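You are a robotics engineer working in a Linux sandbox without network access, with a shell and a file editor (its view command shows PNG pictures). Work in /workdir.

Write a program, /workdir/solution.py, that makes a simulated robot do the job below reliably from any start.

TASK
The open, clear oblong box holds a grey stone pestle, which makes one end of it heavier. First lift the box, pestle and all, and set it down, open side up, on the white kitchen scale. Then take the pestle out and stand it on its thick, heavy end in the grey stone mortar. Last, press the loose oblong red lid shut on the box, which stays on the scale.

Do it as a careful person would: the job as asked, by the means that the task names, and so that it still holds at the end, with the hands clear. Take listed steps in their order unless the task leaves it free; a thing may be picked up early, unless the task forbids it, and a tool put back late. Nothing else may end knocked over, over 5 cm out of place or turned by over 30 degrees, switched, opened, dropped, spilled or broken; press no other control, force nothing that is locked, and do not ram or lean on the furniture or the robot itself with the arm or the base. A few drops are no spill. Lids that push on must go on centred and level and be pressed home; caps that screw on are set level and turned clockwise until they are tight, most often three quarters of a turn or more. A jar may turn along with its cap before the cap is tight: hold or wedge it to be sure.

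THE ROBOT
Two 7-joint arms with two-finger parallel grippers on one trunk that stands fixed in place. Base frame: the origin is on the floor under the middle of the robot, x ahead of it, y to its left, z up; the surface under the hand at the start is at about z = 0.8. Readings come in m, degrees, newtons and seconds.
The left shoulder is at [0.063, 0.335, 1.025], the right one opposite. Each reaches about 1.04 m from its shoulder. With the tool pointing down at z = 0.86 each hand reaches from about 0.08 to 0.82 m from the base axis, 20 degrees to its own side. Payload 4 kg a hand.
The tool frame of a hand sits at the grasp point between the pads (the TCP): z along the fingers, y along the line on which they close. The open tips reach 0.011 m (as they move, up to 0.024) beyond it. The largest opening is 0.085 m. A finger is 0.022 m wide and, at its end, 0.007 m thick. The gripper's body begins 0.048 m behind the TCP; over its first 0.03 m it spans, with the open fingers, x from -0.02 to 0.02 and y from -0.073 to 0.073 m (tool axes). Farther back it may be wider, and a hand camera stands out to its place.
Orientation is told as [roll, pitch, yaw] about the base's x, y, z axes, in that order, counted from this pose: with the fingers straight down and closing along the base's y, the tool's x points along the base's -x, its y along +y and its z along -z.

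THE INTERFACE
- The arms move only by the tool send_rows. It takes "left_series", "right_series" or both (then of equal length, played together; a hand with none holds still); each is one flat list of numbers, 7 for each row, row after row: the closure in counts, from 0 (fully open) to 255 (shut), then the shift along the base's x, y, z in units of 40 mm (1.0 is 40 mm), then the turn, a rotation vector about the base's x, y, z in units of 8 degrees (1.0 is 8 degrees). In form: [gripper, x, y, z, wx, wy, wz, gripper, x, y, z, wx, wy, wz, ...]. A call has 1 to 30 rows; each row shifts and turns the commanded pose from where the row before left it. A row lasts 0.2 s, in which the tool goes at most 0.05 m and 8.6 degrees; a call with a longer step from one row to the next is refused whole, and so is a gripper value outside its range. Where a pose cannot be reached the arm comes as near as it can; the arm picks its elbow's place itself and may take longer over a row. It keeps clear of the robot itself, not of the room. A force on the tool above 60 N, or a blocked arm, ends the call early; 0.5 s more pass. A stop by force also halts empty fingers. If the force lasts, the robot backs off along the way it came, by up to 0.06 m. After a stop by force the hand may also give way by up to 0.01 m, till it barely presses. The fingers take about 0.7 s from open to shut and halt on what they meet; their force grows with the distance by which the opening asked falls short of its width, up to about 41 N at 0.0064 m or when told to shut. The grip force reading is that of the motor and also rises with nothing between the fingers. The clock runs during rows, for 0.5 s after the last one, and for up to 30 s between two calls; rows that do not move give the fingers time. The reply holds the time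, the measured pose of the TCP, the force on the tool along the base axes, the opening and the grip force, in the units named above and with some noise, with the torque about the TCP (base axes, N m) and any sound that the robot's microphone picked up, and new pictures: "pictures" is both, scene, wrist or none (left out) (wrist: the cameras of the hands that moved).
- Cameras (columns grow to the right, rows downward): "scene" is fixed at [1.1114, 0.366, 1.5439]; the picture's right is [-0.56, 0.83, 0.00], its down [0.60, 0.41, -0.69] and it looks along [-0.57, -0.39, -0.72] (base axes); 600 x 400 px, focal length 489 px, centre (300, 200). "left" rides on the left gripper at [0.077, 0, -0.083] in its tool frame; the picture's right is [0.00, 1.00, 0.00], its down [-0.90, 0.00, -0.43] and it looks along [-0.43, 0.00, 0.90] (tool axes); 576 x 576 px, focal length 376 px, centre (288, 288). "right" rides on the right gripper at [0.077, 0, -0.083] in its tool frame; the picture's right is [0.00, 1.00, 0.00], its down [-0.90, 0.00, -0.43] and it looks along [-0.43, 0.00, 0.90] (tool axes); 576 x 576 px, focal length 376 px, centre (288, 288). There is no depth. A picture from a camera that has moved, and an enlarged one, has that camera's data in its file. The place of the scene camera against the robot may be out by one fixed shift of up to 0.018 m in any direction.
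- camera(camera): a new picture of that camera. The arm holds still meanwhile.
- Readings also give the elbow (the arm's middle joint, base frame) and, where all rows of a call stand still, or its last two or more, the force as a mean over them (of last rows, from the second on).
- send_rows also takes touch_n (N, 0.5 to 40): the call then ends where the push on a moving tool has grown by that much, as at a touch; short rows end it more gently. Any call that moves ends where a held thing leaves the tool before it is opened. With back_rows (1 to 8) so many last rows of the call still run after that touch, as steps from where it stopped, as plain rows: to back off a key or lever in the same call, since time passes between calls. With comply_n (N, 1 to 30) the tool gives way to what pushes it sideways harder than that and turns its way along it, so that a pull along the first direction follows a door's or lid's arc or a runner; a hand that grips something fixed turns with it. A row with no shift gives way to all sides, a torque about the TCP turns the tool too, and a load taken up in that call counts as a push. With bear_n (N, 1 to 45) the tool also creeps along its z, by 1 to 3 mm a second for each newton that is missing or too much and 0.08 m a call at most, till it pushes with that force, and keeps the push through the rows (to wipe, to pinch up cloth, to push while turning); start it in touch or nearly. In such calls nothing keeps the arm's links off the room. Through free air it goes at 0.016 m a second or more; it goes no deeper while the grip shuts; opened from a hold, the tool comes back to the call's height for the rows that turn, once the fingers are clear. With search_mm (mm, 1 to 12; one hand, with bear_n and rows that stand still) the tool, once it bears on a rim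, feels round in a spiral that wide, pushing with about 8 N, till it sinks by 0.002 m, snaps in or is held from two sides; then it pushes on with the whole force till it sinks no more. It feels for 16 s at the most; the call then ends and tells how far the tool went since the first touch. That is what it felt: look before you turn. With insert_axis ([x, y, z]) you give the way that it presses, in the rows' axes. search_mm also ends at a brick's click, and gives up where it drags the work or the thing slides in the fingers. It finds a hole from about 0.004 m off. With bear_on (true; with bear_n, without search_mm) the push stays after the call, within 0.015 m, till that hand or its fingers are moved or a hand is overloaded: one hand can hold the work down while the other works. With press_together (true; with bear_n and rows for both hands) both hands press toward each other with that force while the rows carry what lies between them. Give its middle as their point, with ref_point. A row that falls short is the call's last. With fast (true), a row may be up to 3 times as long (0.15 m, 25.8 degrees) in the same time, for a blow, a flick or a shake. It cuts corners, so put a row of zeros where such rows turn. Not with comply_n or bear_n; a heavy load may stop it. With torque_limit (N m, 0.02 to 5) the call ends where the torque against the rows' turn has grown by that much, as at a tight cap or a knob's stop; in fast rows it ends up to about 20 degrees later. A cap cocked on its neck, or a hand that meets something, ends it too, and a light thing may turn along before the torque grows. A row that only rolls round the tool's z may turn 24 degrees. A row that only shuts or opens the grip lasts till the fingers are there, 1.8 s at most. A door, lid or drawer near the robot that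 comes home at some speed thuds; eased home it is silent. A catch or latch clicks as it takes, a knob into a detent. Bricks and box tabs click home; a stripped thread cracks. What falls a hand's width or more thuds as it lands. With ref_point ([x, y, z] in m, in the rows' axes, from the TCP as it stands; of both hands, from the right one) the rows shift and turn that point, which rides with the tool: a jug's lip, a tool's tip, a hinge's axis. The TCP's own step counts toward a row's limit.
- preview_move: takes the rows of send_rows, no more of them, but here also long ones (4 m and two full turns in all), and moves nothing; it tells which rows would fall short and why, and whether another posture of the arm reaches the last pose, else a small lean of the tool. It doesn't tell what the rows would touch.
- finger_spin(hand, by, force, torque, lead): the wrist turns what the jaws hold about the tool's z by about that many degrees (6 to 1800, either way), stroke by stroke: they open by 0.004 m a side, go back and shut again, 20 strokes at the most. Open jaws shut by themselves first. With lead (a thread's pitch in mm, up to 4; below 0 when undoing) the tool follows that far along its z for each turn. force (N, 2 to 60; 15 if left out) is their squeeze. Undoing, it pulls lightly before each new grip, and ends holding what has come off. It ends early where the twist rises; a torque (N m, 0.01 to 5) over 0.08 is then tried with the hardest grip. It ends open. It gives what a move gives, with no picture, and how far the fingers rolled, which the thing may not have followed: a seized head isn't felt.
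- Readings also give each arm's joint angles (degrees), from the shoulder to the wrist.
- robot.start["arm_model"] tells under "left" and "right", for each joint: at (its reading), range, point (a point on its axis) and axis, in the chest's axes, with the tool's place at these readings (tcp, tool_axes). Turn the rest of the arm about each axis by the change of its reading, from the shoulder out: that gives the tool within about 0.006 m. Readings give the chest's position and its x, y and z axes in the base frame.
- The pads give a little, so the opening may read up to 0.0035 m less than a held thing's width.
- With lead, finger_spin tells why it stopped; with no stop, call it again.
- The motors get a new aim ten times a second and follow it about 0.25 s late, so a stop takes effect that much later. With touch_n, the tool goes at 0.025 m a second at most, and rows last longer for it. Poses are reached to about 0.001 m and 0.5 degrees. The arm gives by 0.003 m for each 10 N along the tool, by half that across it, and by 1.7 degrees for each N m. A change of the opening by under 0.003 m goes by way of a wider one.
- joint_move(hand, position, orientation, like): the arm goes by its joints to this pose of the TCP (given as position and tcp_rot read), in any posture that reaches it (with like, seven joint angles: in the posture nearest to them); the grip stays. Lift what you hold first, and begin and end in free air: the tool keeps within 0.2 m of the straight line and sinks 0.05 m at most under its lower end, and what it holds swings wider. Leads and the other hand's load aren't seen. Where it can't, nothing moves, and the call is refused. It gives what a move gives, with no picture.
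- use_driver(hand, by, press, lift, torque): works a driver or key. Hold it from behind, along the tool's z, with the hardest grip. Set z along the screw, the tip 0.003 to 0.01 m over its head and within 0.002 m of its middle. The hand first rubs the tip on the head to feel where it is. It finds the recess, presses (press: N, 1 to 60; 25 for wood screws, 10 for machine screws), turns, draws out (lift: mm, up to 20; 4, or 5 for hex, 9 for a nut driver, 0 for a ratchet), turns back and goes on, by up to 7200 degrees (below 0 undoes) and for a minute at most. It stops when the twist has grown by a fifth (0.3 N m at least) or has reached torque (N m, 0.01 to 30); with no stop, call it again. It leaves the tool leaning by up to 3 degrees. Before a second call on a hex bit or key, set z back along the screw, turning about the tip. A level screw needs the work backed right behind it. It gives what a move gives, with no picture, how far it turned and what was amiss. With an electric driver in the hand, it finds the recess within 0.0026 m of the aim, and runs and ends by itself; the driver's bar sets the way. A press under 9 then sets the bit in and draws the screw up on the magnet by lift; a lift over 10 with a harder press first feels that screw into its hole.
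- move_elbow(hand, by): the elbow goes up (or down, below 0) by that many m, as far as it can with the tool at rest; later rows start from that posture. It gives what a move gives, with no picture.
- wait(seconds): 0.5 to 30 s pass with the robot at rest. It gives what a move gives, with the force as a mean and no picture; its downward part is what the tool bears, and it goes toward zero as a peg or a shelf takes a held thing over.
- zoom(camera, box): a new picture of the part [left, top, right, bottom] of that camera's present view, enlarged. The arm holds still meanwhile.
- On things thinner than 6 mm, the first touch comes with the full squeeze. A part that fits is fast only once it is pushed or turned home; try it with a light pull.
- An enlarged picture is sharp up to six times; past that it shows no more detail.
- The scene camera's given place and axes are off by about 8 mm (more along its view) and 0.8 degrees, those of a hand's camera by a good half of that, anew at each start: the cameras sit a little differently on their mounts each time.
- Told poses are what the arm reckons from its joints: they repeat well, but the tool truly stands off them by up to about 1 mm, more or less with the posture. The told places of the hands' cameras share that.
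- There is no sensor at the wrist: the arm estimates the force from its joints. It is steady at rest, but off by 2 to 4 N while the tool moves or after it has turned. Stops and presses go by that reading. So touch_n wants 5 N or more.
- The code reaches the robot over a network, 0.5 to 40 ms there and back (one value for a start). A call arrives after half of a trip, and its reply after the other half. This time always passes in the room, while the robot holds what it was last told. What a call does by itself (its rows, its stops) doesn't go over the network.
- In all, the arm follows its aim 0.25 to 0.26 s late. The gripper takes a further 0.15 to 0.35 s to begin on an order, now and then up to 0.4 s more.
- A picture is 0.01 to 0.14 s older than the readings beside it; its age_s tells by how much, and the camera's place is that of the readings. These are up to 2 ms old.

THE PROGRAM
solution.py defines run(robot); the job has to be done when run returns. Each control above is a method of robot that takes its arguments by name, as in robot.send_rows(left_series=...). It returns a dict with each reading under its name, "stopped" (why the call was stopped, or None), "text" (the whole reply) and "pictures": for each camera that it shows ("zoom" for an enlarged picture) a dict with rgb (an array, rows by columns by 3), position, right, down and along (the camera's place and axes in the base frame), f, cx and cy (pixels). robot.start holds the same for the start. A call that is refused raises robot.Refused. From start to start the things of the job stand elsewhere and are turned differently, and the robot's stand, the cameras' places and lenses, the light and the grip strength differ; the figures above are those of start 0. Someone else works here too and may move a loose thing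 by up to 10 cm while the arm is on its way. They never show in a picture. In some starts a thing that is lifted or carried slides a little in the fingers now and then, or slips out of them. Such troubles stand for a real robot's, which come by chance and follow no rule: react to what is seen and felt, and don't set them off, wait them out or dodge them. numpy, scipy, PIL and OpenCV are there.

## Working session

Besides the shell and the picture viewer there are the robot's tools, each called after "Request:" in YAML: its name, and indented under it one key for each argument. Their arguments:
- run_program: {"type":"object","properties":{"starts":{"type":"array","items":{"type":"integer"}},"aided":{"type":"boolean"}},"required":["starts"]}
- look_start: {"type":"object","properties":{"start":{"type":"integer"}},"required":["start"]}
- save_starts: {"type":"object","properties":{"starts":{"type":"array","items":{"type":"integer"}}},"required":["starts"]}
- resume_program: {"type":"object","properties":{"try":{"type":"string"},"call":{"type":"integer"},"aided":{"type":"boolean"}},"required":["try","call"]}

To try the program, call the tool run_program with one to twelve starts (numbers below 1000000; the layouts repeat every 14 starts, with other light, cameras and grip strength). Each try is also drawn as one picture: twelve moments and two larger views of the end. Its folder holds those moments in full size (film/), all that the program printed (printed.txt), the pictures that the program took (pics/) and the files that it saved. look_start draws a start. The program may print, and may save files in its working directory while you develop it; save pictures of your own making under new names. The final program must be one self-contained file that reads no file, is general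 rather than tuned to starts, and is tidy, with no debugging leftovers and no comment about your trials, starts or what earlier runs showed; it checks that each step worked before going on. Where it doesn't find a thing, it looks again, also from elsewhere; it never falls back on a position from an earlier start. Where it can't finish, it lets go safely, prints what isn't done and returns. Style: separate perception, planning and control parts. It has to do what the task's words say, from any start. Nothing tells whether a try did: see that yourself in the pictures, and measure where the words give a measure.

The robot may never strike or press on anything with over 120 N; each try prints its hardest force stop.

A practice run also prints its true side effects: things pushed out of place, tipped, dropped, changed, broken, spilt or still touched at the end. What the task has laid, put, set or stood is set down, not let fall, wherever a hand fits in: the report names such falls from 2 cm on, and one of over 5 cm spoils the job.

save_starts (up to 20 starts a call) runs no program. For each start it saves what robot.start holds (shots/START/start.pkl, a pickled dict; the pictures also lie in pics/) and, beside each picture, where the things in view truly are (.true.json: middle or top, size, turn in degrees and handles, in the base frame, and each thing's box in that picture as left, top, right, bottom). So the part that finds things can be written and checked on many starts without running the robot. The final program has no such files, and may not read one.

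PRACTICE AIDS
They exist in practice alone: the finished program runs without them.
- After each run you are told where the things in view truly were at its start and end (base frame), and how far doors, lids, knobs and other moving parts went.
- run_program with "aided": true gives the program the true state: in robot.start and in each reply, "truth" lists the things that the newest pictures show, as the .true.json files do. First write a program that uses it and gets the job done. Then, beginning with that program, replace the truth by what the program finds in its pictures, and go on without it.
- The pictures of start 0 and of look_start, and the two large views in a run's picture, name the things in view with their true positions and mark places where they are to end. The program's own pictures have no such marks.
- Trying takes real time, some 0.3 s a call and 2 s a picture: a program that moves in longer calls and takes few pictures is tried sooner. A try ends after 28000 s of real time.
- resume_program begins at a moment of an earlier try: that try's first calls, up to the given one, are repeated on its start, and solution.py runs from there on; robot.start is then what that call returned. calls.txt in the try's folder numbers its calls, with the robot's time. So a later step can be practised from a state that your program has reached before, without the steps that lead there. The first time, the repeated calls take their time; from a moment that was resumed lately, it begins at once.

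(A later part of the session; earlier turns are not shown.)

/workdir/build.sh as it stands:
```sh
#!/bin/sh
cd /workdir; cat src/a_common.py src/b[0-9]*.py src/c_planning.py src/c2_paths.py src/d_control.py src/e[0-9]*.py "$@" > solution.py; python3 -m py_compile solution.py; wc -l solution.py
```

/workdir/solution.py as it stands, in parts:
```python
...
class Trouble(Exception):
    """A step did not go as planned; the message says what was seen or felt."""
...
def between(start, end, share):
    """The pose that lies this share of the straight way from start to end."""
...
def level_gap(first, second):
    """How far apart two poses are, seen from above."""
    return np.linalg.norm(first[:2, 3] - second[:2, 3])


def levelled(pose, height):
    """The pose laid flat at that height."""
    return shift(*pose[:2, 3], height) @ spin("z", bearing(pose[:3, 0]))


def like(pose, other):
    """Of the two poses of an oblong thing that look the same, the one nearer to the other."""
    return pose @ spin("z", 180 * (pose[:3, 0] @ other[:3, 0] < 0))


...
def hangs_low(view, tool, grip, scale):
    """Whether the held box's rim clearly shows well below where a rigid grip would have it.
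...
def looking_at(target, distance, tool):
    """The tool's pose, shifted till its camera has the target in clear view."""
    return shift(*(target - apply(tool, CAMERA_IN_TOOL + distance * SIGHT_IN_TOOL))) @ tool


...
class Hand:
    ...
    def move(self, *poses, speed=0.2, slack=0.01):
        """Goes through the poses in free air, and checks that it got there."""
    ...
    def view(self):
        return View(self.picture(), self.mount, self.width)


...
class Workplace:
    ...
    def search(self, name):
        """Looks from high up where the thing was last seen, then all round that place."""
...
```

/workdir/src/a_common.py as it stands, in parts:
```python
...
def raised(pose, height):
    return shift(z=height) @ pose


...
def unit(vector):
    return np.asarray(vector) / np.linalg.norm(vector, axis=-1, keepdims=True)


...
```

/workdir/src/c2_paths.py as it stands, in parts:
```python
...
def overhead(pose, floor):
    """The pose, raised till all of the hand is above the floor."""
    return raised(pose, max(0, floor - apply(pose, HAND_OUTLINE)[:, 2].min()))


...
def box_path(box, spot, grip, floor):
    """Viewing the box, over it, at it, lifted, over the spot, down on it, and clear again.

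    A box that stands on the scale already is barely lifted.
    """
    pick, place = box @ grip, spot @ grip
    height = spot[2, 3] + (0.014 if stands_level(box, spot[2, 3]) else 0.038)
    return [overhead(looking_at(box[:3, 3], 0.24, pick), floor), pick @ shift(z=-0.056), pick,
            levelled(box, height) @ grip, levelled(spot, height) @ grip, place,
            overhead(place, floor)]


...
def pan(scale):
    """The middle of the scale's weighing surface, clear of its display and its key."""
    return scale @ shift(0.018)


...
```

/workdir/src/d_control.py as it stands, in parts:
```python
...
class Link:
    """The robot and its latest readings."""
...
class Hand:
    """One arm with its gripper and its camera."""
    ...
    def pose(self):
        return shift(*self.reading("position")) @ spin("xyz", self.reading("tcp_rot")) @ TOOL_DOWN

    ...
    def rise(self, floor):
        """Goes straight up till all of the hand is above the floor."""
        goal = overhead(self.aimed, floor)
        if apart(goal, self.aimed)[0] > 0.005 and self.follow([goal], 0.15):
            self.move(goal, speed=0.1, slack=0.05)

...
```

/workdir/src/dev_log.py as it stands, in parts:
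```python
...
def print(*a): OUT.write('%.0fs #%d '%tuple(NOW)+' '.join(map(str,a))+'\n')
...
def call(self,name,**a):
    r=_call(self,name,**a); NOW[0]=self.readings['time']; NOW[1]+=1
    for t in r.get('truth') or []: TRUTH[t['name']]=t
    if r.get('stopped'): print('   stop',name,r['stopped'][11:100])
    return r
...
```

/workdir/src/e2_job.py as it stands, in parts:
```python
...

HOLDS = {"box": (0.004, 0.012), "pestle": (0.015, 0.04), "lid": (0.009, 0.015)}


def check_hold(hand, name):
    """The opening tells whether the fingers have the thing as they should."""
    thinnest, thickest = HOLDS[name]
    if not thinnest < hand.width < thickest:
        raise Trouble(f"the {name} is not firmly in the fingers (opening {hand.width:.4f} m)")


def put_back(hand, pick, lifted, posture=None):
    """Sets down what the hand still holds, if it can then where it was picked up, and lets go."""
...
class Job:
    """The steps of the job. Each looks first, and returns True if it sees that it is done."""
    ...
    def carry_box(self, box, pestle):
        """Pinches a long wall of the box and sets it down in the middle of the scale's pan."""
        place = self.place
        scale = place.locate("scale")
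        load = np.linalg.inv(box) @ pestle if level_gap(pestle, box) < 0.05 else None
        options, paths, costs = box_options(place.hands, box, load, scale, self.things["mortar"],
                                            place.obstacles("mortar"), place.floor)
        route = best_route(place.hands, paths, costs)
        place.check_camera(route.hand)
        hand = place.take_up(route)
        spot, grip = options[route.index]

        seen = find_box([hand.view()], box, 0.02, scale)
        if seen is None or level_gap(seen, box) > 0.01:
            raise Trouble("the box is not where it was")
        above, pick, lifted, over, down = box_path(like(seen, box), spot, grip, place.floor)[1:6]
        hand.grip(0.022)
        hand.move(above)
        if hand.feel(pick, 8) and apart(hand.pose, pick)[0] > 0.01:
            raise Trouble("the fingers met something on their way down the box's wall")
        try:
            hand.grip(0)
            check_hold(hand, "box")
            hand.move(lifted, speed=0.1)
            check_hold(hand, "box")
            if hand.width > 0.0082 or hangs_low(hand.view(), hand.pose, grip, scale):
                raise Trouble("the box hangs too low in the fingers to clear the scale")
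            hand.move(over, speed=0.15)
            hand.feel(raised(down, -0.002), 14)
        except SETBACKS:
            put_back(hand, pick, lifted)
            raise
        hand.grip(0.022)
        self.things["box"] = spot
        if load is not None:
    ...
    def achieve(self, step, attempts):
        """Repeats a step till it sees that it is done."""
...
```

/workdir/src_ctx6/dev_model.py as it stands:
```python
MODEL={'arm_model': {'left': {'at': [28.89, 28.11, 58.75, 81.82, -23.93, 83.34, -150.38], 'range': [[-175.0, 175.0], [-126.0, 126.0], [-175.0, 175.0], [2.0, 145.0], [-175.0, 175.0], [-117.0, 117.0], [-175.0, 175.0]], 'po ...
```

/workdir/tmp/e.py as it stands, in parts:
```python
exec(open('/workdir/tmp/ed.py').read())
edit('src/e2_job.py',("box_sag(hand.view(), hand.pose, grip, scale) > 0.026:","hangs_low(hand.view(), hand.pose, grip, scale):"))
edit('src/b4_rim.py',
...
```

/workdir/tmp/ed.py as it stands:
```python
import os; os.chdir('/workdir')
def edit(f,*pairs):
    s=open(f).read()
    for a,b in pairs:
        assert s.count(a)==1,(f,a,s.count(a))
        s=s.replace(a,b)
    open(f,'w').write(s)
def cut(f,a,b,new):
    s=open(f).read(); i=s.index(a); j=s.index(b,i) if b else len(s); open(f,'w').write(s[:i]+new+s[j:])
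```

```bash
cd /workdir; grep -h " sag " runs/0[5-7]*/out.txt | awk '{print $4,$6,$8}' | sort -k3 | awk '{printf "%s/%s/%s ",$1,$2,$3}'; echo; python3 - <<'EOF'
exec(open('tmp/ed.py').read())
edit('src/c2_paths.py',
('''    """Viewing the box, over it, at it, lifted, over the spot, down on it, and clear again.
''','''    """Viewing the box, over it, at it, lifted, over the spot, turned, down, and clear again.
'''),
('''    return [overhead(looking_at(box[:3, 3], 0.24, pick), floor), pick @ shift(z=-0.056), pick,
            levelled(box, height) @ grip, levelled(spot, height) @ grip, place,
            overhead(place, floor)]
''','''    lifted = levelled(box, height) @ grip
    return [overhead(looking_at(box[:3, 3], 0.24, pick), floor), pick @ shift(z=-0.056), pick,
            lifted, shift(*(spot - box)[:2, 3]) @ lifted, levelled(spot, height) @ grip, place,
            overhead(place, floor)]
'''))
edit('src/e2_job.py',
('''HOLDS = {"box": (0.004, 0.012), "pestle": (0.015, 0.04), "lid": (0.009, 0.015)}
''','''HOLDS = {"box": (0.004, 0.012), "pestle": (0.015, 0.04), "lid": (0.009, 0.015),
         "lifted box": (0.004, 0.008)}       # one that swings down prises the fingers apart
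'''),
('''        """Pinches a long wall of the box and sets it down in the middle of the scale's pan."""
''','''        """Pinches a long wall of the box and sets it down in the middle of the scale's pan.

        A box that slips would run into the scale's edge, so it goes across in short, checked hops.
        """
'''),
('''        above, pick, lifted, over, down = box_path(like(seen, box), spot, grip, place.floor)[1:6]
''','''        path = box_path(like(seen, box), spot, grip, place.floor)
        above, pick, lifted, over, turned, down = path[1:-1]
'''),
('''            check_hold(hand, "box")
            if hand.width > 0.0082 or hangs_low(hand.view(), hand.pose, grip, scale):
                raise Trouble("the box hangs too low in the fingers to clear the scale")
            hand.move(over, speed=0.15)
''','''            check_hold(hand, "lifted box")
            if hangs_low(hand.view(), hand.pose, grip, scale):
                raise Trouble("the box hangs too low in the fingers to clear the scale")
            for share in np.linspace(0, 1, int(level_gap(lifted, over) / 0.028) + 2)[1:]:
                hand.move(between(lifted, over, share), speed=0.15)
                check_hold(hand, "lifted box")
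            hand.move(turned, speed=0.15)
'''))
EOF
./build.sh; awk 'length>100' solution.py; cp solution.py tmp/final_v5.py
cat > tmp/q3.py <<'EOF'
import re,glob,pickle,sys
import numpy as np
exec(open('src/dev_model.py').read())
def ns(f):
    g={}; exec(open(f).read(),g); return g
N,O=ns('tmp/final_v5.py'),ns('tmp/final_v4.py')
shift,spin=N['shift'],N['spin']
class H:
    def __init__(s,g,side): s.arm=g['Arm'](MODEL,side); s.side=side; s.posture=s.arm.rest; s.handicap=0; s.mount=1
seen=set()
for f in sorted(glob.glob('runs/0[3-7]*/out.txt'),reverse=True):
    n=int(re.search(r'start(\d+)',f).group(1))%14
    if n in seen: continue
    T=open(f).read()
    def P(name,k):
        m=re.findall(r'see %s \[ *(\S+) +(\S+) +(\S+) *\] yaw (\S+) tilt (\S+)'%name,T)
        if not m: return None
        v=[float(x) for x in m[k]]; return shift(*v[:3])@spin('z',v[3])@spin('y',-v[4]*(name=='pestle'))
    scale,mortar,box,pestle=P('scale',0),P('mortar',-1),P('box',0),P('pestle',0)
    if pestle is None or box is None or box[2,3]>0.87: continue
    seen.add(n)
    by=N['apply'](mortar,N['oblong'](0.125,0.125,0.0625))
    def best(g):
        hs=[H(g,'left'),H(g,'right')]
        o=g['box_options'](hs,box,np.linalg.inv(box)@pestle,scale,mortar,by,1.0)
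        try: r=g['best_route'](hs,o[1],o[2]); return '%s %d %.2f turn %.0f'%(r.hand.side,r.index,r.cost,g['apart'](box,o[0][r.index][0])[1])
        except g['Trouble']: return 'NONE'
    print(n,'old',best(O),'| new',best(N))
EOF
python3 tmp/q3.py
```

```text
False/0.0088/0.0066 False/0.009/0.0066 False/0.0093/0.0066 False/0.0093/0.0066 False/0.0102/0.0066 False/0.0104/0.0066 0.0113/0.0096/0.0067 0.0215/0.0103/0.0067 False/0.0069/0.0067 False/0.0081/0.0067 False/0.0082/0.0067 False/0.0083/0.0067 False/0.0085/0.0067 False/0.0088/0.0067 False/0.0091/0.0067 False/0.0091/0.0067 False/0.0092/0.0067 False/0.0093/0.0067 False/0.0094/0.0067 False/0.0094/0.0067 False/0.0099/0.0067 False/0.0101/0.0067 False/0.0103/0.0067 False/0.011/0.0067 0.0061/0.0095/0.0068 0.0121/0.0081/0.0068 False/0.0056/0.0068 False/0.008/0.0068 False/0.0088/0.0068 False/0.0094/0.0068 False/0.0097/0.0068 False/0.0098/0.0068 False/0.0102/0.0068 False/0.0103/0.0068 False/0.0108/0.0068 False/0.0055/0.0069 False/0.0083/0.0069 False/0.0085/0.0069 False/0.0087/0.0069 False/0.0089/0.0069 False/0.009/0.0069 False/0.0091/0.0069 False/0.0092/0.0069 False/0.0094/0.0069 False/0.0095/0.0069 False/0.0096/0.0069 False/0.0098/0.0069 False/0.01/0.0069 False/0.0101/0.0069 False/0.0101/0.0069 False/0.0104/0.0069 False/0.0092/0.007 False/0.0093/0.007 False/0.0143/0.007 False/0.0043/0.0071 False/0.0087/0.0071 False/0.0103/0.0071 True/0.0085/0.0071 False/0.0092/0.0072 False/0.0094/0.0072 False/0.0154/0.0072 False/0.0072/0.0073 False/0.0086/0.0073 False/0.0087/0.0073 False/0.0089/0.0073 False/0.0091/0.0073 False/0.0091/0.0073 False/0.0092/0.0073 False/0.0093/0.0073 False/0.01/0.0073 False/0.0105/0.0073 False/0.0106/0.0073 False/0.0113/0.0073 False/0.0115/0.0073 False/0.0123/0.0073 False/0.0144/0.0073 False/0.0145/0.0073 False/0.0061/0.0076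 False/0.0203/0.008 True/0.0097/0.008 True/0.0523/0.0081 True/0.0662/0.0085 
1692 solution.py
7 old left 45 2.38 turn 34 | new left 45 2.38 turn 34
5 old left 45 0.40 turn 34 | new left 45 0.40 turn 34
4 old left 116 3.27 turn 116 | new left 116 3.27 turn 116
1 old left 115 0.83 turn 116 | new left 115 0.84 turn 116
12 old left 115 0.49 turn 116 | new left 115 0.49 turn 116
6 old left 115 0.85 turn 116 | new left 115 0.86 turn 116
11 old left 35 0.52 turn 4 | new left 35 0.52 turn 4
8 old left 105 1.39 turn 146 | new left 105 1.39 turn 146
0 old left 115 1.02 turn 115 | new left 115 1.02 turn 115
3 old left 105 1.12 turn 146 | new left 105 1.12 turn 146
2 old left 115 0.97 turn 116 | new left 115 0.97 turn 116
13 old left 95 0.62 turn 176 | new left 95 0.80 turn 176
10 old left 115 0.50 turn 115 | new left 115 0.50 turn 115
9 old left 115 0.87 turn 116 | new left 115 0.87 turn 116
```

```bash
cd /workdir; sed -i 's/"lifted box": (0.004, 0.008)}       #/"lifted box": (0.004, 0.0081)}      #/' src/e2_job.py; ./build.sh; grep -n "lifted box\":" solution.py; cp solution.py tmp/final_v5.py
```

```text
1692 solution.py
1395:         "lifted box": (0.004, 0.0081)}      # one that swings down prises the fingers apart
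```

Request:
run_program:
  starts: [344,309]

```text
start 344: the program ran to its end; ended at 341 s after 201 calls; force stops 0; side effects: none; picture: runs/080_start344/film.png
truly, at the start (base frame, m): food box middle [0.682, 0.261, 0.83], turned -139.0 degrees; kitchen scale pan top [0.557, 0.051, 0.818], turned -135.0 degrees; pestle middle [0.682, 0.259, 0.843], turned -130.0 degrees; mortar top [0.993, -0.138, 0.824], turned 175.0 degrees; tongs middle [0.382, -0.078, 0.815], turned -43.0 degrees; soup spoon middle [0.569, -0.159, 0.809], turned -131.0 degrees; kitchen scale tare button middle [0.445, 0.086, 0.819], slid to -0.0 (shut 0.0, open 0.002); kitchen scale middle [0.544, 0.064, 0.809], turned -135.0 degrees; bean tub lid middle [0.746, -0.131, 0.897], turned -135.0 degrees; steel mixing bowl middle [0.658, -0.304, 0.845], turned -135.0 degrees; bean tub middle [0.746, -0.131, 0.85], turned -135.0 degrees; leaf shred middle [0.759, 0.425, 0.801]; leaf shred middle [0.765, 0.416, 0.801]
truly, at the end (base frame, m): food box middle [0.561, 0.045, 0.848], turned 75.0 degrees; pestle middle [0.984, -0.136, 0.899], turned -26.0 degrees; mortar top [0.993, -0.138, 0.824], turned 175.0 degrees; starch tub lid middle [0.863, -0.226, 0.897], turned -135.0 degrees; starch tub middle [0.863, -0.226, 0.85], turned -135.0 degrees; bean tub lid middle [0.746, -0.131, 0.897], turned -135.0 degrees; bean tub middle [0.746, -0.131, 0.85], turned -135.0 degrees; mortar middle [0.993, -0.138, 0.845], turned 175.0 degrees; steel mixing bowl middle [0.658, -0.304, 0.845], turned -135.0 degrees; soup spoon middle [0.569, -0.159, 0.809], turned -131.0 degrees; lid middle [0.561, 0.046, 0.879], turned -105.0 degrees
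truly, parts that move: kitchen scale tare button slides from 0 (shut) to 2 (open) mm: -0 at the start, -0 to -0 on the way, -0 at the end
The job is done.

start 309: the program ran to its end; ended at 473 s after 312 calls; force stops 0; side effects: none; picture: runs/080_start309/film.png
truly, at the start (base frame, m): food box middle [0.682, 0.19, 0.83], turned -139.0 degrees; kitchen scale pan top [0.557, -0.02, 0.818], turned -135.0 degrees; pestle middle [0.682, 0.188, 0.843], turned -130.0 degrees; mortar top [0.891, -0.119, 0.824], turned -55.0 degrees; tongs middle [0.382, -0.149, 0.815], turned -43.0 degrees; kitchen scale tare button middle [0.445, 0.015, 0.819], slid to -0.0 (shut 0.0, open 0.002); kitchen scale middle [0.544, -0.007, 0.809], turned -135.0 degrees; soup spoon middle [0.569, -0.23, 0.809], turned -131.0 degrees; bean tub lid middle [0.746, -0.202, 0.897], turned -135.0 degrees; bean tub middle [0.746, -0.202, 0.85], turned -135.0 degrees; steel mixing bowl middle [0.658, -0.375, 0.845], turned -135.0 degrees; leaf shred middle [0.759, 0.354, 0.801]; leaf shred middle [0.765, 0.345, 0.801]
truly, at the end (base frame, m): food box middle [0.552, -0.017, 0.848], turned 106.0 degrees; kitchen scale pan top [0.557, -0.02, 0.818], turned -135.0 degrees; pestle middle [0.883, -0.114, 0.899], turned 4.0 degrees; mortar top [0.891, -0.119, 0.824], turned -55.0 degrees; bean tub lid middle [0.746, -0.202, 0.897], turned -135.0 degrees; bean tub middle [0.746, -0.202, 0.85], turned -135.0 degrees; mortar middle [0.891, -0.119, 0.845], turned -55.0 degrees; starch tub lid middle [0.863, -0.297, 0.897], turned -135.0 degrees; lid middle [0.552, -0.017, 0.877], turned -74.0 degrees; starch tub middle [0.863, -0.297, 0.85], turned -135.0 degrees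; kitchen scale middle [0.545, -0.007, 0.809], turned -135.0 degrees; soup spoon middle [0.569, -0.23, 0.809], turned -131.0 degrees; steel mixing bowl middle [0.658, -0.375, 0.845], turned -135.0 degrees; tongs middle [0.382, -0.149, 0.815], turned -43.0 degrees
truly, parts that move: kitchen scale tare button slides from 0 (shut) to 2 (open) mm: -0 at the start, -0 to -0 on the way, -0 at the end
pestle_into_mortar: the right hand was stopped: stopped (right hand): the held thing left the tool; the commanded pose is now the measured one
shut_box: the left hand was stopped in row 13 (left hand): the held thing left the tool; the commanded pose is now the measured one
shut_box: the left hand was stopped in row 8 (left hand): the held thing left the tool; the commanded pose is now the measured one
shut_box: the left hand was stopped in row 8 (left hand): the held thing left the tool; the commanded pose is now the measured one
The job is done.
```

```bash
cd /workdir; cat > src/dev_t.py <<'EOF'


def run(robot):
    np.set_printoptions(linewidth=200, precision=4, suppress=True)
    robot.start.update(MODEL)
    link = Link(robot); hand = Hand(link, "left"); hand.closure = 255
    def show(tag):
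        r = link.call("camera", camera="scene")
        t = {t["name"]: t for t in r.get("truth") or []}
        print(tag, "t", link.readings["time"], "w", hand.width, hand.pose[:3, 3], [(n, t[n]["centre"], t[n]["yaw"], t[n].get("tilt")) for n in ("food box", "pestle", "kitchen scale") if n in t])
    lifted = hand.aimed
    pick = raised(lifted, -0.056)
    over = shift(0.557 - 0.682, 0.051 - 0.261) @ lifted
    try:
        for share in np.linspace(0, 1, int(level_gap(lifted, over) / 0.028) + 2)[1:]:
            hand.move(between(lifted, over, share), speed=0.15)
            check_hold(hand, "lifted box")
        print("no slip")
    except Trouble as t:
        print(share, t); show("alarm")
        put_back(hand, pick, lifted)
        show("put back")
    hand.rise(1.0); show("risen")
    robot.start.update(link.readings)
    job = Job(robot)
    print(job.achieve(job.get_bearings, 2), job.achieve(job.box_onto_scale, 7))
    link.readings.update(job.place.link.readings); show("end")
EOF
./build.sh src/dev_model.py src/dev_t.py
```

```text
1721 solution.py
```

Request:
resume_program:
  try: "076_start344"
  call: 84
  aided: true

```text
start 344: the program ran to its end; ended at 273 s after 100 calls; force stops 0; side effects: none; picture: runs/081_start344/film.png
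truly, at the start (base frame, m): food box middle [0.682, 0.261, 0.83], turned -139.0 degrees; kitchen scale pan top [0.557, 0.051, 0.818], turned -135.0 degrees; pestle middle [0.682, 0.259, 0.843], turned -130.0 degrees; mortar top [0.993, -0.138, 0.824], turned 175.0 degrees; tongs middle [0.382, -0.078, 0.815], turned -43.0 degrees; soup spoon middle [0.569, -0.159, 0.809], turned -131.0 degrees; kitchen scale tare button middle [0.445, 0.086, 0.819], slid to -0.0 (shut 0.0, open 0.002); kitchen scale middle [0.544, 0.064, 0.809], turned -135.0 degrees; bean tub lid middle [0.746, -0.131, 0.897], turned -135.0 degrees; steel mixing bowl middle [0.658, -0.304, 0.845], turned -135.0 degrees; bean tub middle [0.746, -0.131, 0.85], turned -135.0 degrees; leaf shred middle [0.759, 0.425, 0.801]; leaf shred middle [0.765, 0.416, 0.801]
truly, at the end (base frame, m): food box middle [0.559, 0.048, 0.848], turned 105.0 degrees; kitchen scale pan top [0.557, 0.051, 0.818], turned -135.0 degrees; pestle middle [0.558, 0.049, 0.861], turned 114.0 degrees; mortar top [0.993, -0.138, 0.824], turned 175.0 degrees; kitchen scale tare button middle [0.445, 0.086, 0.819], slid to -0.0 (shut 0.0, open 0.002); kitchen scale middle [0.544, 0.064, 0.809], turned -135.0 degrees; tongs middle [0.382, -0.078, 0.815], turned -43.0 degrees; bean tub lid middle [0.746, -0.131, 0.897], turned -135.0 degrees; soup spoon middle [0.569, -0.159, 0.809], turned -131.0 degrees; lid middle [0.792, 0.127, 0.818], turned -135.0 degrees; bean tub middle [0.746, -0.131, 0.85], turned -135.0 degrees
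truly, parts that move: kitchen scale tare button slides from 0 (shut) to 2 (open) mm: -0 at the start, -0 to -0 on the way, -0 at the end
0.2222222222222222 the left hand was stopped in row 1 (left hand): the held thing left the tool; the commanded pose is now the measured one
alarm t 135.1 w 0.0 [0.6174 0.2372 0.9085] [('food box', [0.627, 0.22, 0.83], -145.0, 0), ('pestle', [0.627, 0.219, 0.843], -136.0, 19), ('kitchen scale', [0.544, 0.064, 0.809], -135.0, 0)]
put back t 137.0 w 0.0158 [0.6175 0.2374 0.9096] [('food box', [0.627, 0.22, 0.83], -145.0, 0), ('pestle', [0.627, 0.219, 0.843], -136.0, 19), ('kitchen scale', [0.544, 0.064, 0.809], -135.0, 0)]
risen t 138.5 w 0.0158 [0.6178 0.2372 1.0212] [('food box', [0.627, 0.22, 0.83], -145.0, 0), ('pestle', [0.627, 0.219, 0.843], -136.0, 19), ('kitchen scale', [0.544, 0.064, 0.809], -135.0, 0)]
True True
end t 268.4 w 0.0851 [0.4907 0.0696 1.0944] [('food box', [0.559, 0.048, 0.848], 105.0, 0), ('pestle', [0.558, 0.049, 0.861], 114.0, 18), ('kitchen scale', [0.544, 0.064, 0.809], -135.0, 0)]
```

```bash
cd /workdir; ./build.sh; cmp solution.py tmp/final_v5.py
```

```text
1692 solution.py
```

```bash
cd /workdir; cat > src/dev_t.py <<'EOF'


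def run(robot):
    np.set_printoptions(linewidth=200, precision=4, suppress=True)
    robot.start.update(MODEL)
    link = Link(robot); hand = Hand(link, "left"); hand.closure = 255
    def show(tag, cam="left"):
        r = link.call("camera", camera=cam)
        t = {t["name"]: t for t in r.get("truth") or []}
        print(tag, "t", link.readings["time"], "w", hand.width, hand.pose[:3, 3], [(n, t[n]["centre"], t[n]["yaw"], t[n].get("tilt")) for n in ("food box", "pestle", "kitchen scale") if n in t])
    show("start")
    lifted = hand.aimed
    pick = raised(lifted, -0.056)
    over = shift(0.557 - 0.682, 0.051 - 0.261) @ lifted
    try:
        for k in range(1, 8):
            hand.move(between(lifted, over, k / 7), speed=0.15)
            show(k)
            check_hold(hand, "lifted box")
        print("no slip")
    except Trouble as t:
        print(t)
        put_back(hand, pick, lifted)
        show("put back", "scene")
    hand.rise(1.0); show("risen", "scene")
EOF
./build.sh src/dev_model.py src/dev_t.py
```

```text
1719 solution.py
```

Request:
resume_program:
  try: "076_start344"
  call: 84
  aided: true

```text
start 344: the program ran to its end; ended at 137 s after 9 calls; force stops 0; side effects: none; picture: runs/082_start344/film.png
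truly, at the start (base frame, m): food box middle [0.682, 0.261, 0.83], turned -139.0 degrees; kitchen scale pan top [0.557, 0.051, 0.818], turned -135.0 degrees; pestle middle [0.682, 0.259, 0.843], turned -130.0 degrees; mortar top [0.993, -0.138, 0.824], turned 175.0 degrees; tongs middle [0.382, -0.078, 0.815], turned -43.0 degrees; soup spoon middle [0.569, -0.159, 0.809], turned -131.0 degrees; kitchen scale tare button middle [0.445, 0.086, 0.819], slid to -0.0 (shut 0.0, open 0.002); kitchen scale middle [0.544, 0.064, 0.809], turned -135.0 degrees; bean tub lid middle [0.746, -0.131, 0.897], turned -135.0 degrees; steel mixing bowl middle [0.658, -0.304, 0.845], turned -135.0 degrees; bean tub middle [0.746, -0.131, 0.85], turned -135.0 degrees; leaf shred middle [0.759, 0.425, 0.801]; leaf shred middle [0.765, 0.416, 0.801]
truly, at the end (base frame, m): food box middle [0.642, 0.199, 0.83], turned -128.0 degrees; kitchen scale pan top [0.557, 0.051, 0.818], turned -135.0 degrees; pestle middle [0.643, 0.198, 0.843], turned -119.0 degrees; mortar top [0.993, -0.138, 0.824], turned 175.0 degrees; kitchen scale middle [0.544, 0.064, 0.809], turned -135.0 degrees; lid middle [0.792, 0.127, 0.818], turned -135.0 degrees; kitchen scale tare button middle [0.445, 0.086, 0.819], slid to -0.0 (shut 0.0, open 0.002); leaf shred middle [0.765, 0.416, 0.801]; leaf shred middle [0.759, 0.425, 0.801]; glass paste bowl middle [0.923, 0.328, 0.832], turned -135.0 degrees; bean tub lid middle [0.746, -0.131, 0.897], turned -135.0 degrees; bean tub middle [0.746, -0.131, 0.85], turned -135.0 degrees; tongs middle [0.382, -0.078, 0.815], turned -43.0 degrees
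truly, parts that move: kitchen scale tare button slides from 0 (shut) to 2 (open) mm: -0 at the start, -0 to -0 on the way, -0 at the end
start t 132.4 w 0.0069 [0.6451 0.2837 0.9088] [('food box', [0.68, 0.263, 0.882], -139.0, 7), ('pestle', [0.681, 0.26, 0.894], -128.0, 20), ('kitchen scale', [0.544, 0.064, 0.809], -135.0, 0)]
1 t 133.4 w 0.0069 [0.6279 0.2535 0.9096] [('food box', [0.662, 0.233, 0.882], -139.0, 7), ('pestle', [0.663, 0.23, 0.895], -128.0, 20), ('kitchen scale', [0.544, 0.064, 0.809], -135.0, 0)]
2 t 134.4 w 0.0 [0.6105 0.2238 0.9091] [('food box', [0.642, 0.199, 0.83], -129.0, 0), ('pestle', [0.643, 0.198, 0.843], -119.0, 18), ('kitchen scale', [0.544, 0.064, 0.809], -135.0, 0)]
the lifted box is not firmly in the fingers (opening 0.0000 m)
put back t 135.5 w 0.0158 [0.6102 0.2233 0.9097] [('food box', [0.642, 0.199, 0.83], -128.0, 0), ('pestle', [0.643, 0.198, 0.843], -119.0, 18), ('kitchen scale', [0.544, 0.064, 0.809], -135.0, 0)]
risen t 137.1 w 0.0158 [0.6098 0.2234 1.0214] [('food box', [0.642, 0.199, 0.83], -128.0, 0), ('pestle', [0.643, 0.198, 0.843], -119.0, 18), ('kitchen scale', [0.544, 0.064, 0.809], -135.0, 0)]
```

```bash
cd /workdir; ./build.sh; cmp solution.py tmp/final_v5.py
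```

```text
1692 solution.py
```

```bash
cd /workdir; cat > src/dev_t.py <<'EOF'


def run(robot):
    np.set_printoptions(linewidth=200, precision=4, suppress=True)
    robot.start.update(MODEL)
    link = Link(robot); hand = Hand(link, "left"); hand.closure = 255
    def show(tag, cam="scene"):
        r = link.call("camera", camera=cam)
        t = {t["name"]: t for t in r.get("truth") or []}
        print(tag, "w", hand.width, hand.pose[:3, 3], [(t[n]["centre"], t[n]["yaw"], t[n].get("tilt")) for n in ("food box", "pestle", "kitchen scale") if n in t])
        return t
    t = show("start", "left")
    lifted = hand.aimed
    box0 = shift(*t["food box"]["centre"][:2], 0.8607) @ spin("z", t["food box"]["yaw"])
    pick = raised(lifted, -0.056)
    hand.move(pick, speed=0.1); hand.grip(0.022)
    grip = np.linalg.inv(box0) @ pick
    grip[1, 3] = np.copysign(0.041, grip[1, 3])
    for rise, hops in ((0.026, 3), (0.024, 2), (0.027, 4)):
        hand.rise(0.9)
        t = show("box", "left")
        box = like(shift(*t["food box"]["centre"][:2], 0.8607) @ spin("z", t["food box"]["yaw"]), box0)
        pick = box @ grip; lifted = raised(pick, 0.056)
        hand.grip(0.022)
        hand.move(lifted, raised(pick, rise), speed=0.1); hand.grip(0)
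        try:
            hand.move(lifted, speed=0.05); show("lifted")
            if hand.width < 0.004:
                continue
            for k in range(1, hops + 1):
                hand.move(shift(*(0.028 * k * unit([0.557 - 0.682, 0.051 - 0.261]))) @ lifted, speed=0.15)
            show("hopped")
        except Trouble as e:
            print(e)
        put_back(hand, pick, lifted)
        hand.rise(0.95); show("put back")
EOF
./build.sh src/dev_model.py src/dev_t.py
```

```text
1730 solution.py
```

Request:
resume_program:
  try: "076_start344"
  call: 84
  aided: true

```text
start 344: the program ran to its end; ended at 180 s after 49 calls; force stops 0; side effects: none; picture: runs/083_start344/film.png
truly, at the start (base frame, m): food box middle [0.682, 0.261, 0.83], turned -139.0 degrees; kitchen scale pan top [0.557, 0.051, 0.818], turned -135.0 degrees; pestle middle [0.682, 0.259, 0.843], turned -130.0 degrees; mortar top [0.993, -0.138, 0.824], turned 175.0 degrees; tongs middle [0.382, -0.078, 0.815], turned -43.0 degrees; soup spoon middle [0.569, -0.159, 0.809], turned -131.0 degrees; kitchen scale tare button middle [0.445, 0.086, 0.819], slid to -0.0 (shut 0.0, open 0.002); kitchen scale middle [0.544, 0.064, 0.809], turned -135.0 degrees; bean tub lid middle [0.746, -0.131, 0.897], turned -135.0 degrees; steel mixing bowl middle [0.658, -0.304, 0.845], turned -135.0 degrees; bean tub middle [0.746, -0.131, 0.85], turned -135.0 degrees; leaf shred middle [0.759, 0.425, 0.801]; leaf shred middle [0.765, 0.416, 0.801]
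truly, at the end (base frame, m): food box middle [0.639, 0.225, 0.83], turned -132.0 degrees; kitchen scale pan top [0.557, 0.051, 0.818], turned -135.0 degrees; pestle middle [0.639, 0.223, 0.843], turned -122.0 degrees; mortar top [0.993, -0.138, 0.824], turned 175.0 degrees; kitchen scale middle [0.544, 0.064, 0.809], turned -135.0 degrees; kitchen scale tare button middle [0.445, 0.086, 0.819], slid to -0.0 (shut 0.0, open 0.002); lid middle [0.792, 0.127, 0.818], turned -135.0 degrees; leaf shred middle [0.765, 0.416, 0.801]; leaf shred middle [0.759, 0.425, 0.801]; glass paste bowl middle [0.923, 0.328, 0.832], turned -135.0 degrees; bean tub lid middle [0.746, -0.131, 0.897], turned -135.0 degrees; tongs middle [0.382, -0.078, 0.815], turned -43.0 degrees; bean tub middle [0.746, -0.131, 0.85], turned -135.0 degrees
truly, parts that move: kitchen scale tare button slides from 0 (shut) to 2 (open) mm: -0 at the start, -0 to -0 on the way, -0 at the end
start w 0.0069 [0.6451 0.2837 0.9088] [([0.68, 0.263, 0.882], -139.0, 7), ([0.681, 0.26, 0.894], -128.0, 20), ([0.544, 0.064, 0.809], -135.0, 0)]
box w 0.0221 [0.6453 0.2838 0.921 ] [([0.681, 0.262, 0.83], -139.0, 0), ([0.681, 0.26, 0.843], -129.0, 18), ([0.544, 0.064, 0.809], -135.0, 0)]
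lifted w 0.0073 [0.6451 0.2845 0.9096] [([0.68, 0.262, 0.858], -139.0, 4), ([0.681, 0.26, 0.871], -129.0, 18), ([0.544, 0.064, 0.809], -135.0, 0)]
hopped w 0.0073 [0.602  0.2121 0.9089] [([0.637, 0.19, 0.857], -139.0, 4), ([0.638, 0.188, 0.87], -129.0, 18), ([0.544, 0.064, 0.809], -135.0, 0)]
put back w 0.0231 [0.6451 0.2846 0.9705] [([0.683, 0.26, 0.83], -139.0, 0), ([0.683, 0.258, 0.843], -130.0, 18), ([0.544, 0.064, 0.809], -135.0, 0)]
box w 0.0231 [0.6451 0.2846 0.9705] [([0.683, 0.26, 0.83], -139.0, 0), ([0.683, 0.258, 0.843], -130.0, 18), ([0.544, 0.064, 0.809], -135.0, 0)]
lifted w 0.0076 [0.6463 0.2823 0.9085] [([0.683, 0.262, 0.859], -139.0, 4), ([0.683, 0.259, 0.872], -129.0, 18), ([0.544, 0.064, 0.809], -135.0, 0)]
hopped w 0.0 [0.6175 0.2333 0.9093] [([0.638, 0.225, 0.83], -132.0, 0), ([0.637, 0.224, 0.844], -123.0, 19), ([0.544, 0.064, 0.809], -135.0, 0)]
put back w 0.0158 [0.6176 0.2339 0.9701] [([0.638, 0.225, 0.83], -132.0, 0), ([0.637, 0.224, 0.844], -123.0, 19), ([0.544, 0.064, 0.809], -135.0, 0)]
box w 0.0158 [0.6176 0.2339 0.9701] [([0.638, 0.225, 0.83], -132.0, 0), ([0.637, 0.224, 0.844], -123.0, 19), ([0.544, 0.064, 0.809], -135.0, 0)]
lifted w 0.0073 [0.5979 0.2429 0.9084] [([0.635, 0.228, 0.854], -132.0, 8), ([0.636, 0.226, 0.867], -120.0, 17), ([0.544, 0.064, 0.809], -135.0, 0)]
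hopped w 0.0073 [0.5421 0.1475 0.9085] [([0.579, 0.133, 0.855], -132.0, 8), ([0.58, 0.13, 0.868], -120.0, 17), ([0.544, 0.064, 0.809], -135.0, 0)]
put back w 0.0231 [0.598  0.242  0.9703] [([0.639, 0.225, 0.83], -132.0, 0), ([0.639, 0.223, 0.843], -122.0, 19), ([0.544, 0.064, 0.809], -135.0, 0)]
```

```bash
cd /workdir; ./build.sh; cmp solution.py tmp/final_v5.py
```

```text
1692 solution.py
```

```bash
cd /workdir; cat > src/dev_t.py <<'EOF'


def run(robot):
    np.set_printoptions(linewidth=200, precision=4, suppress=True)
    robot.start.update(MODEL)
    link = Link(robot); hand = Hand(link, "left"); hand.closure = 255
    def show(tag, cam="left"):
        r = link.call("camera", camera=cam)
        t = {t["name"]: t for t in r.get("truth") or []}
        print(tag, "w", hand.width, hand.pose[:3, 3], [(t[n]["centre"], t[n]["yaw"], t[n].get("tilt")) for n in ("food box", "pestle", "kitchen scale") if n in t])
    show("start")
    lifted = hand.aimed
    pick = raised(lifted, -0.056)
    for k in range(1, 4):
        hand.move(shift(*(0.027 * k * unit([0.557 - 0.682, 0.051 - 0.261]))) @ lifted, speed=0.15)
        show(k)
    put_back(hand, pick, lifted)
    hand.rise(1.0); show("put back")
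EOF
./build.sh src/dev_model.py src/dev_t.py
```

```text
1712 solution.py
```

Request:
resume_program:
  try: "051_start315"
  call: 67
  aided: true

```text
start 315: the program ran to its end; ended at 120 s after 13 calls; force stops 0; side effects: none; picture: runs/084_start315/film.png
truly, at the start (base frame, m): food box middle [0.717, 0.225, 0.83], turned -139.0 degrees; kitchen scale pan top [0.593, 0.016, 0.818], turned -135.0 degrees; pestle middle [0.717, 0.224, 0.843], turned -130.0 degrees; mortar top [0.977, 0.023, 0.824], turned 165.0 degrees; tongs middle [0.417, -0.114, 0.815], turned -43.0 degrees; kitchen scale tare button middle [0.48, 0.05, 0.819], slid to -0.0 (shut 0.0, open 0.002); soup spoon middle [0.605, -0.194, 0.809], turned -131.0 degrees; kitchen scale middle [0.58, 0.028, 0.809], turned -135.0 degrees; bean tub lid middle [0.781, -0.166, 0.897], turned -135.0 degrees; steel mixing bowl middle [0.693, -0.339, 0.845], turned -135.0 degrees; bean tub middle [0.781, -0.166, 0.85], turned -135.0 degrees
truly, at the end (base frame, m): food box middle [0.718, 0.224, 0.83], turned -139.0 degrees; kitchen scale pan top [0.592, 0.015, 0.818], turned -135.0 degrees; pestle middle [0.718, 0.223, 0.843], turned -130.0 degrees; mortar top [0.977, 0.023, 0.824], turned 165.0 degrees; leaf shred middle [0.8, 0.381, 0.801]; leaf shred middle [0.795, 0.389, 0.801]; lid middle [0.827, 0.092, 0.818], turned -135.0 degrees; kitchen scale middle [0.58, 0.028, 0.809], turned -135.0 degrees; glass paste bowl middle [0.959, 0.292, 0.832], turned -135.0 degrees; kitchen scale tare button middle [0.48, 0.05, 0.819], slid to -0.0 (shut 0.0, open 0.002); mortar middle [0.977, 0.023, 0.845], turned 165.0 degrees; bean tub lid middle [0.781, -0.166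, 0.897], turned -135.0 degrees
truly, parts that move: kitchen scale tare button slides from 0 (shut) to 2 (open) mm: -0 at the start, -0 to -0 on the way, -0 at the end; top island drawer unit drawer slides from 0 (shut) to 475 (open) mm: 0 at the start, 0 to 0 on the way, 0 at the end; second island drawer unit drawer slides from 0 (shut) to 475 (open) mm: 0 at the start, 0 to 0 on the way, 0 at the end
start w 0.0085 [0.6833 0.2498 0.9097] [([0.705, 0.237, 0.844], -139.0, 27), ([0.709, 0.231, 0.855], -122.0, 32), ([0.58, 0.028, 0.809], -135.0, 0)]
1 w 0.0085 [0.6706 0.2281 0.9099] [([0.693, 0.215, 0.845], -139.0, 27), ([0.697, 0.209, 0.856], -123.0, 31), ([0.58, 0.028, 0.809], -135.0, 0)]
2 w 0.0085 [0.6561 0.2033 0.91  ] [([0.679, 0.189, 0.845], -139.0, 26), ([0.683, 0.183, 0.856], -123.0, 31), ([0.58, 0.028, 0.809], -135.0, 0)]
3 w 0.0085 [0.6424 0.1807 0.9097] [([0.665, 0.167, 0.845], -139.0, 26), ([0.669, 0.161, 0.856], -123.0, 31), ([0.58, 0.028, 0.809], -135.0, 0)]
put back w 0.0232 [0.6843 0.2499 1.0199] [([0.718, 0.224, 0.83], -139.0, 0), ([0.718, 0.223, 0.843], -130.0, 18), ([0.58, 0.028, 0.809], -135.0, 0)]
```

```bash
cd /workdir; ./build.sh; cmp solution.py tmp/final_v5.py
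```

```text
1692 solution.py
```

```bash
cd /workdir; cmp solution.py tmp/final_v5.py && echo same; wc -l solution.py; ls | head -50
```

```text
same
1692 solution.py
__pycache__
body.py
build.sh
kin.py
lib0.py
mont.py
pics
rep.sh
runs
shots
solution.py
src
src_ctx6
st11.py
start0
tmp
```

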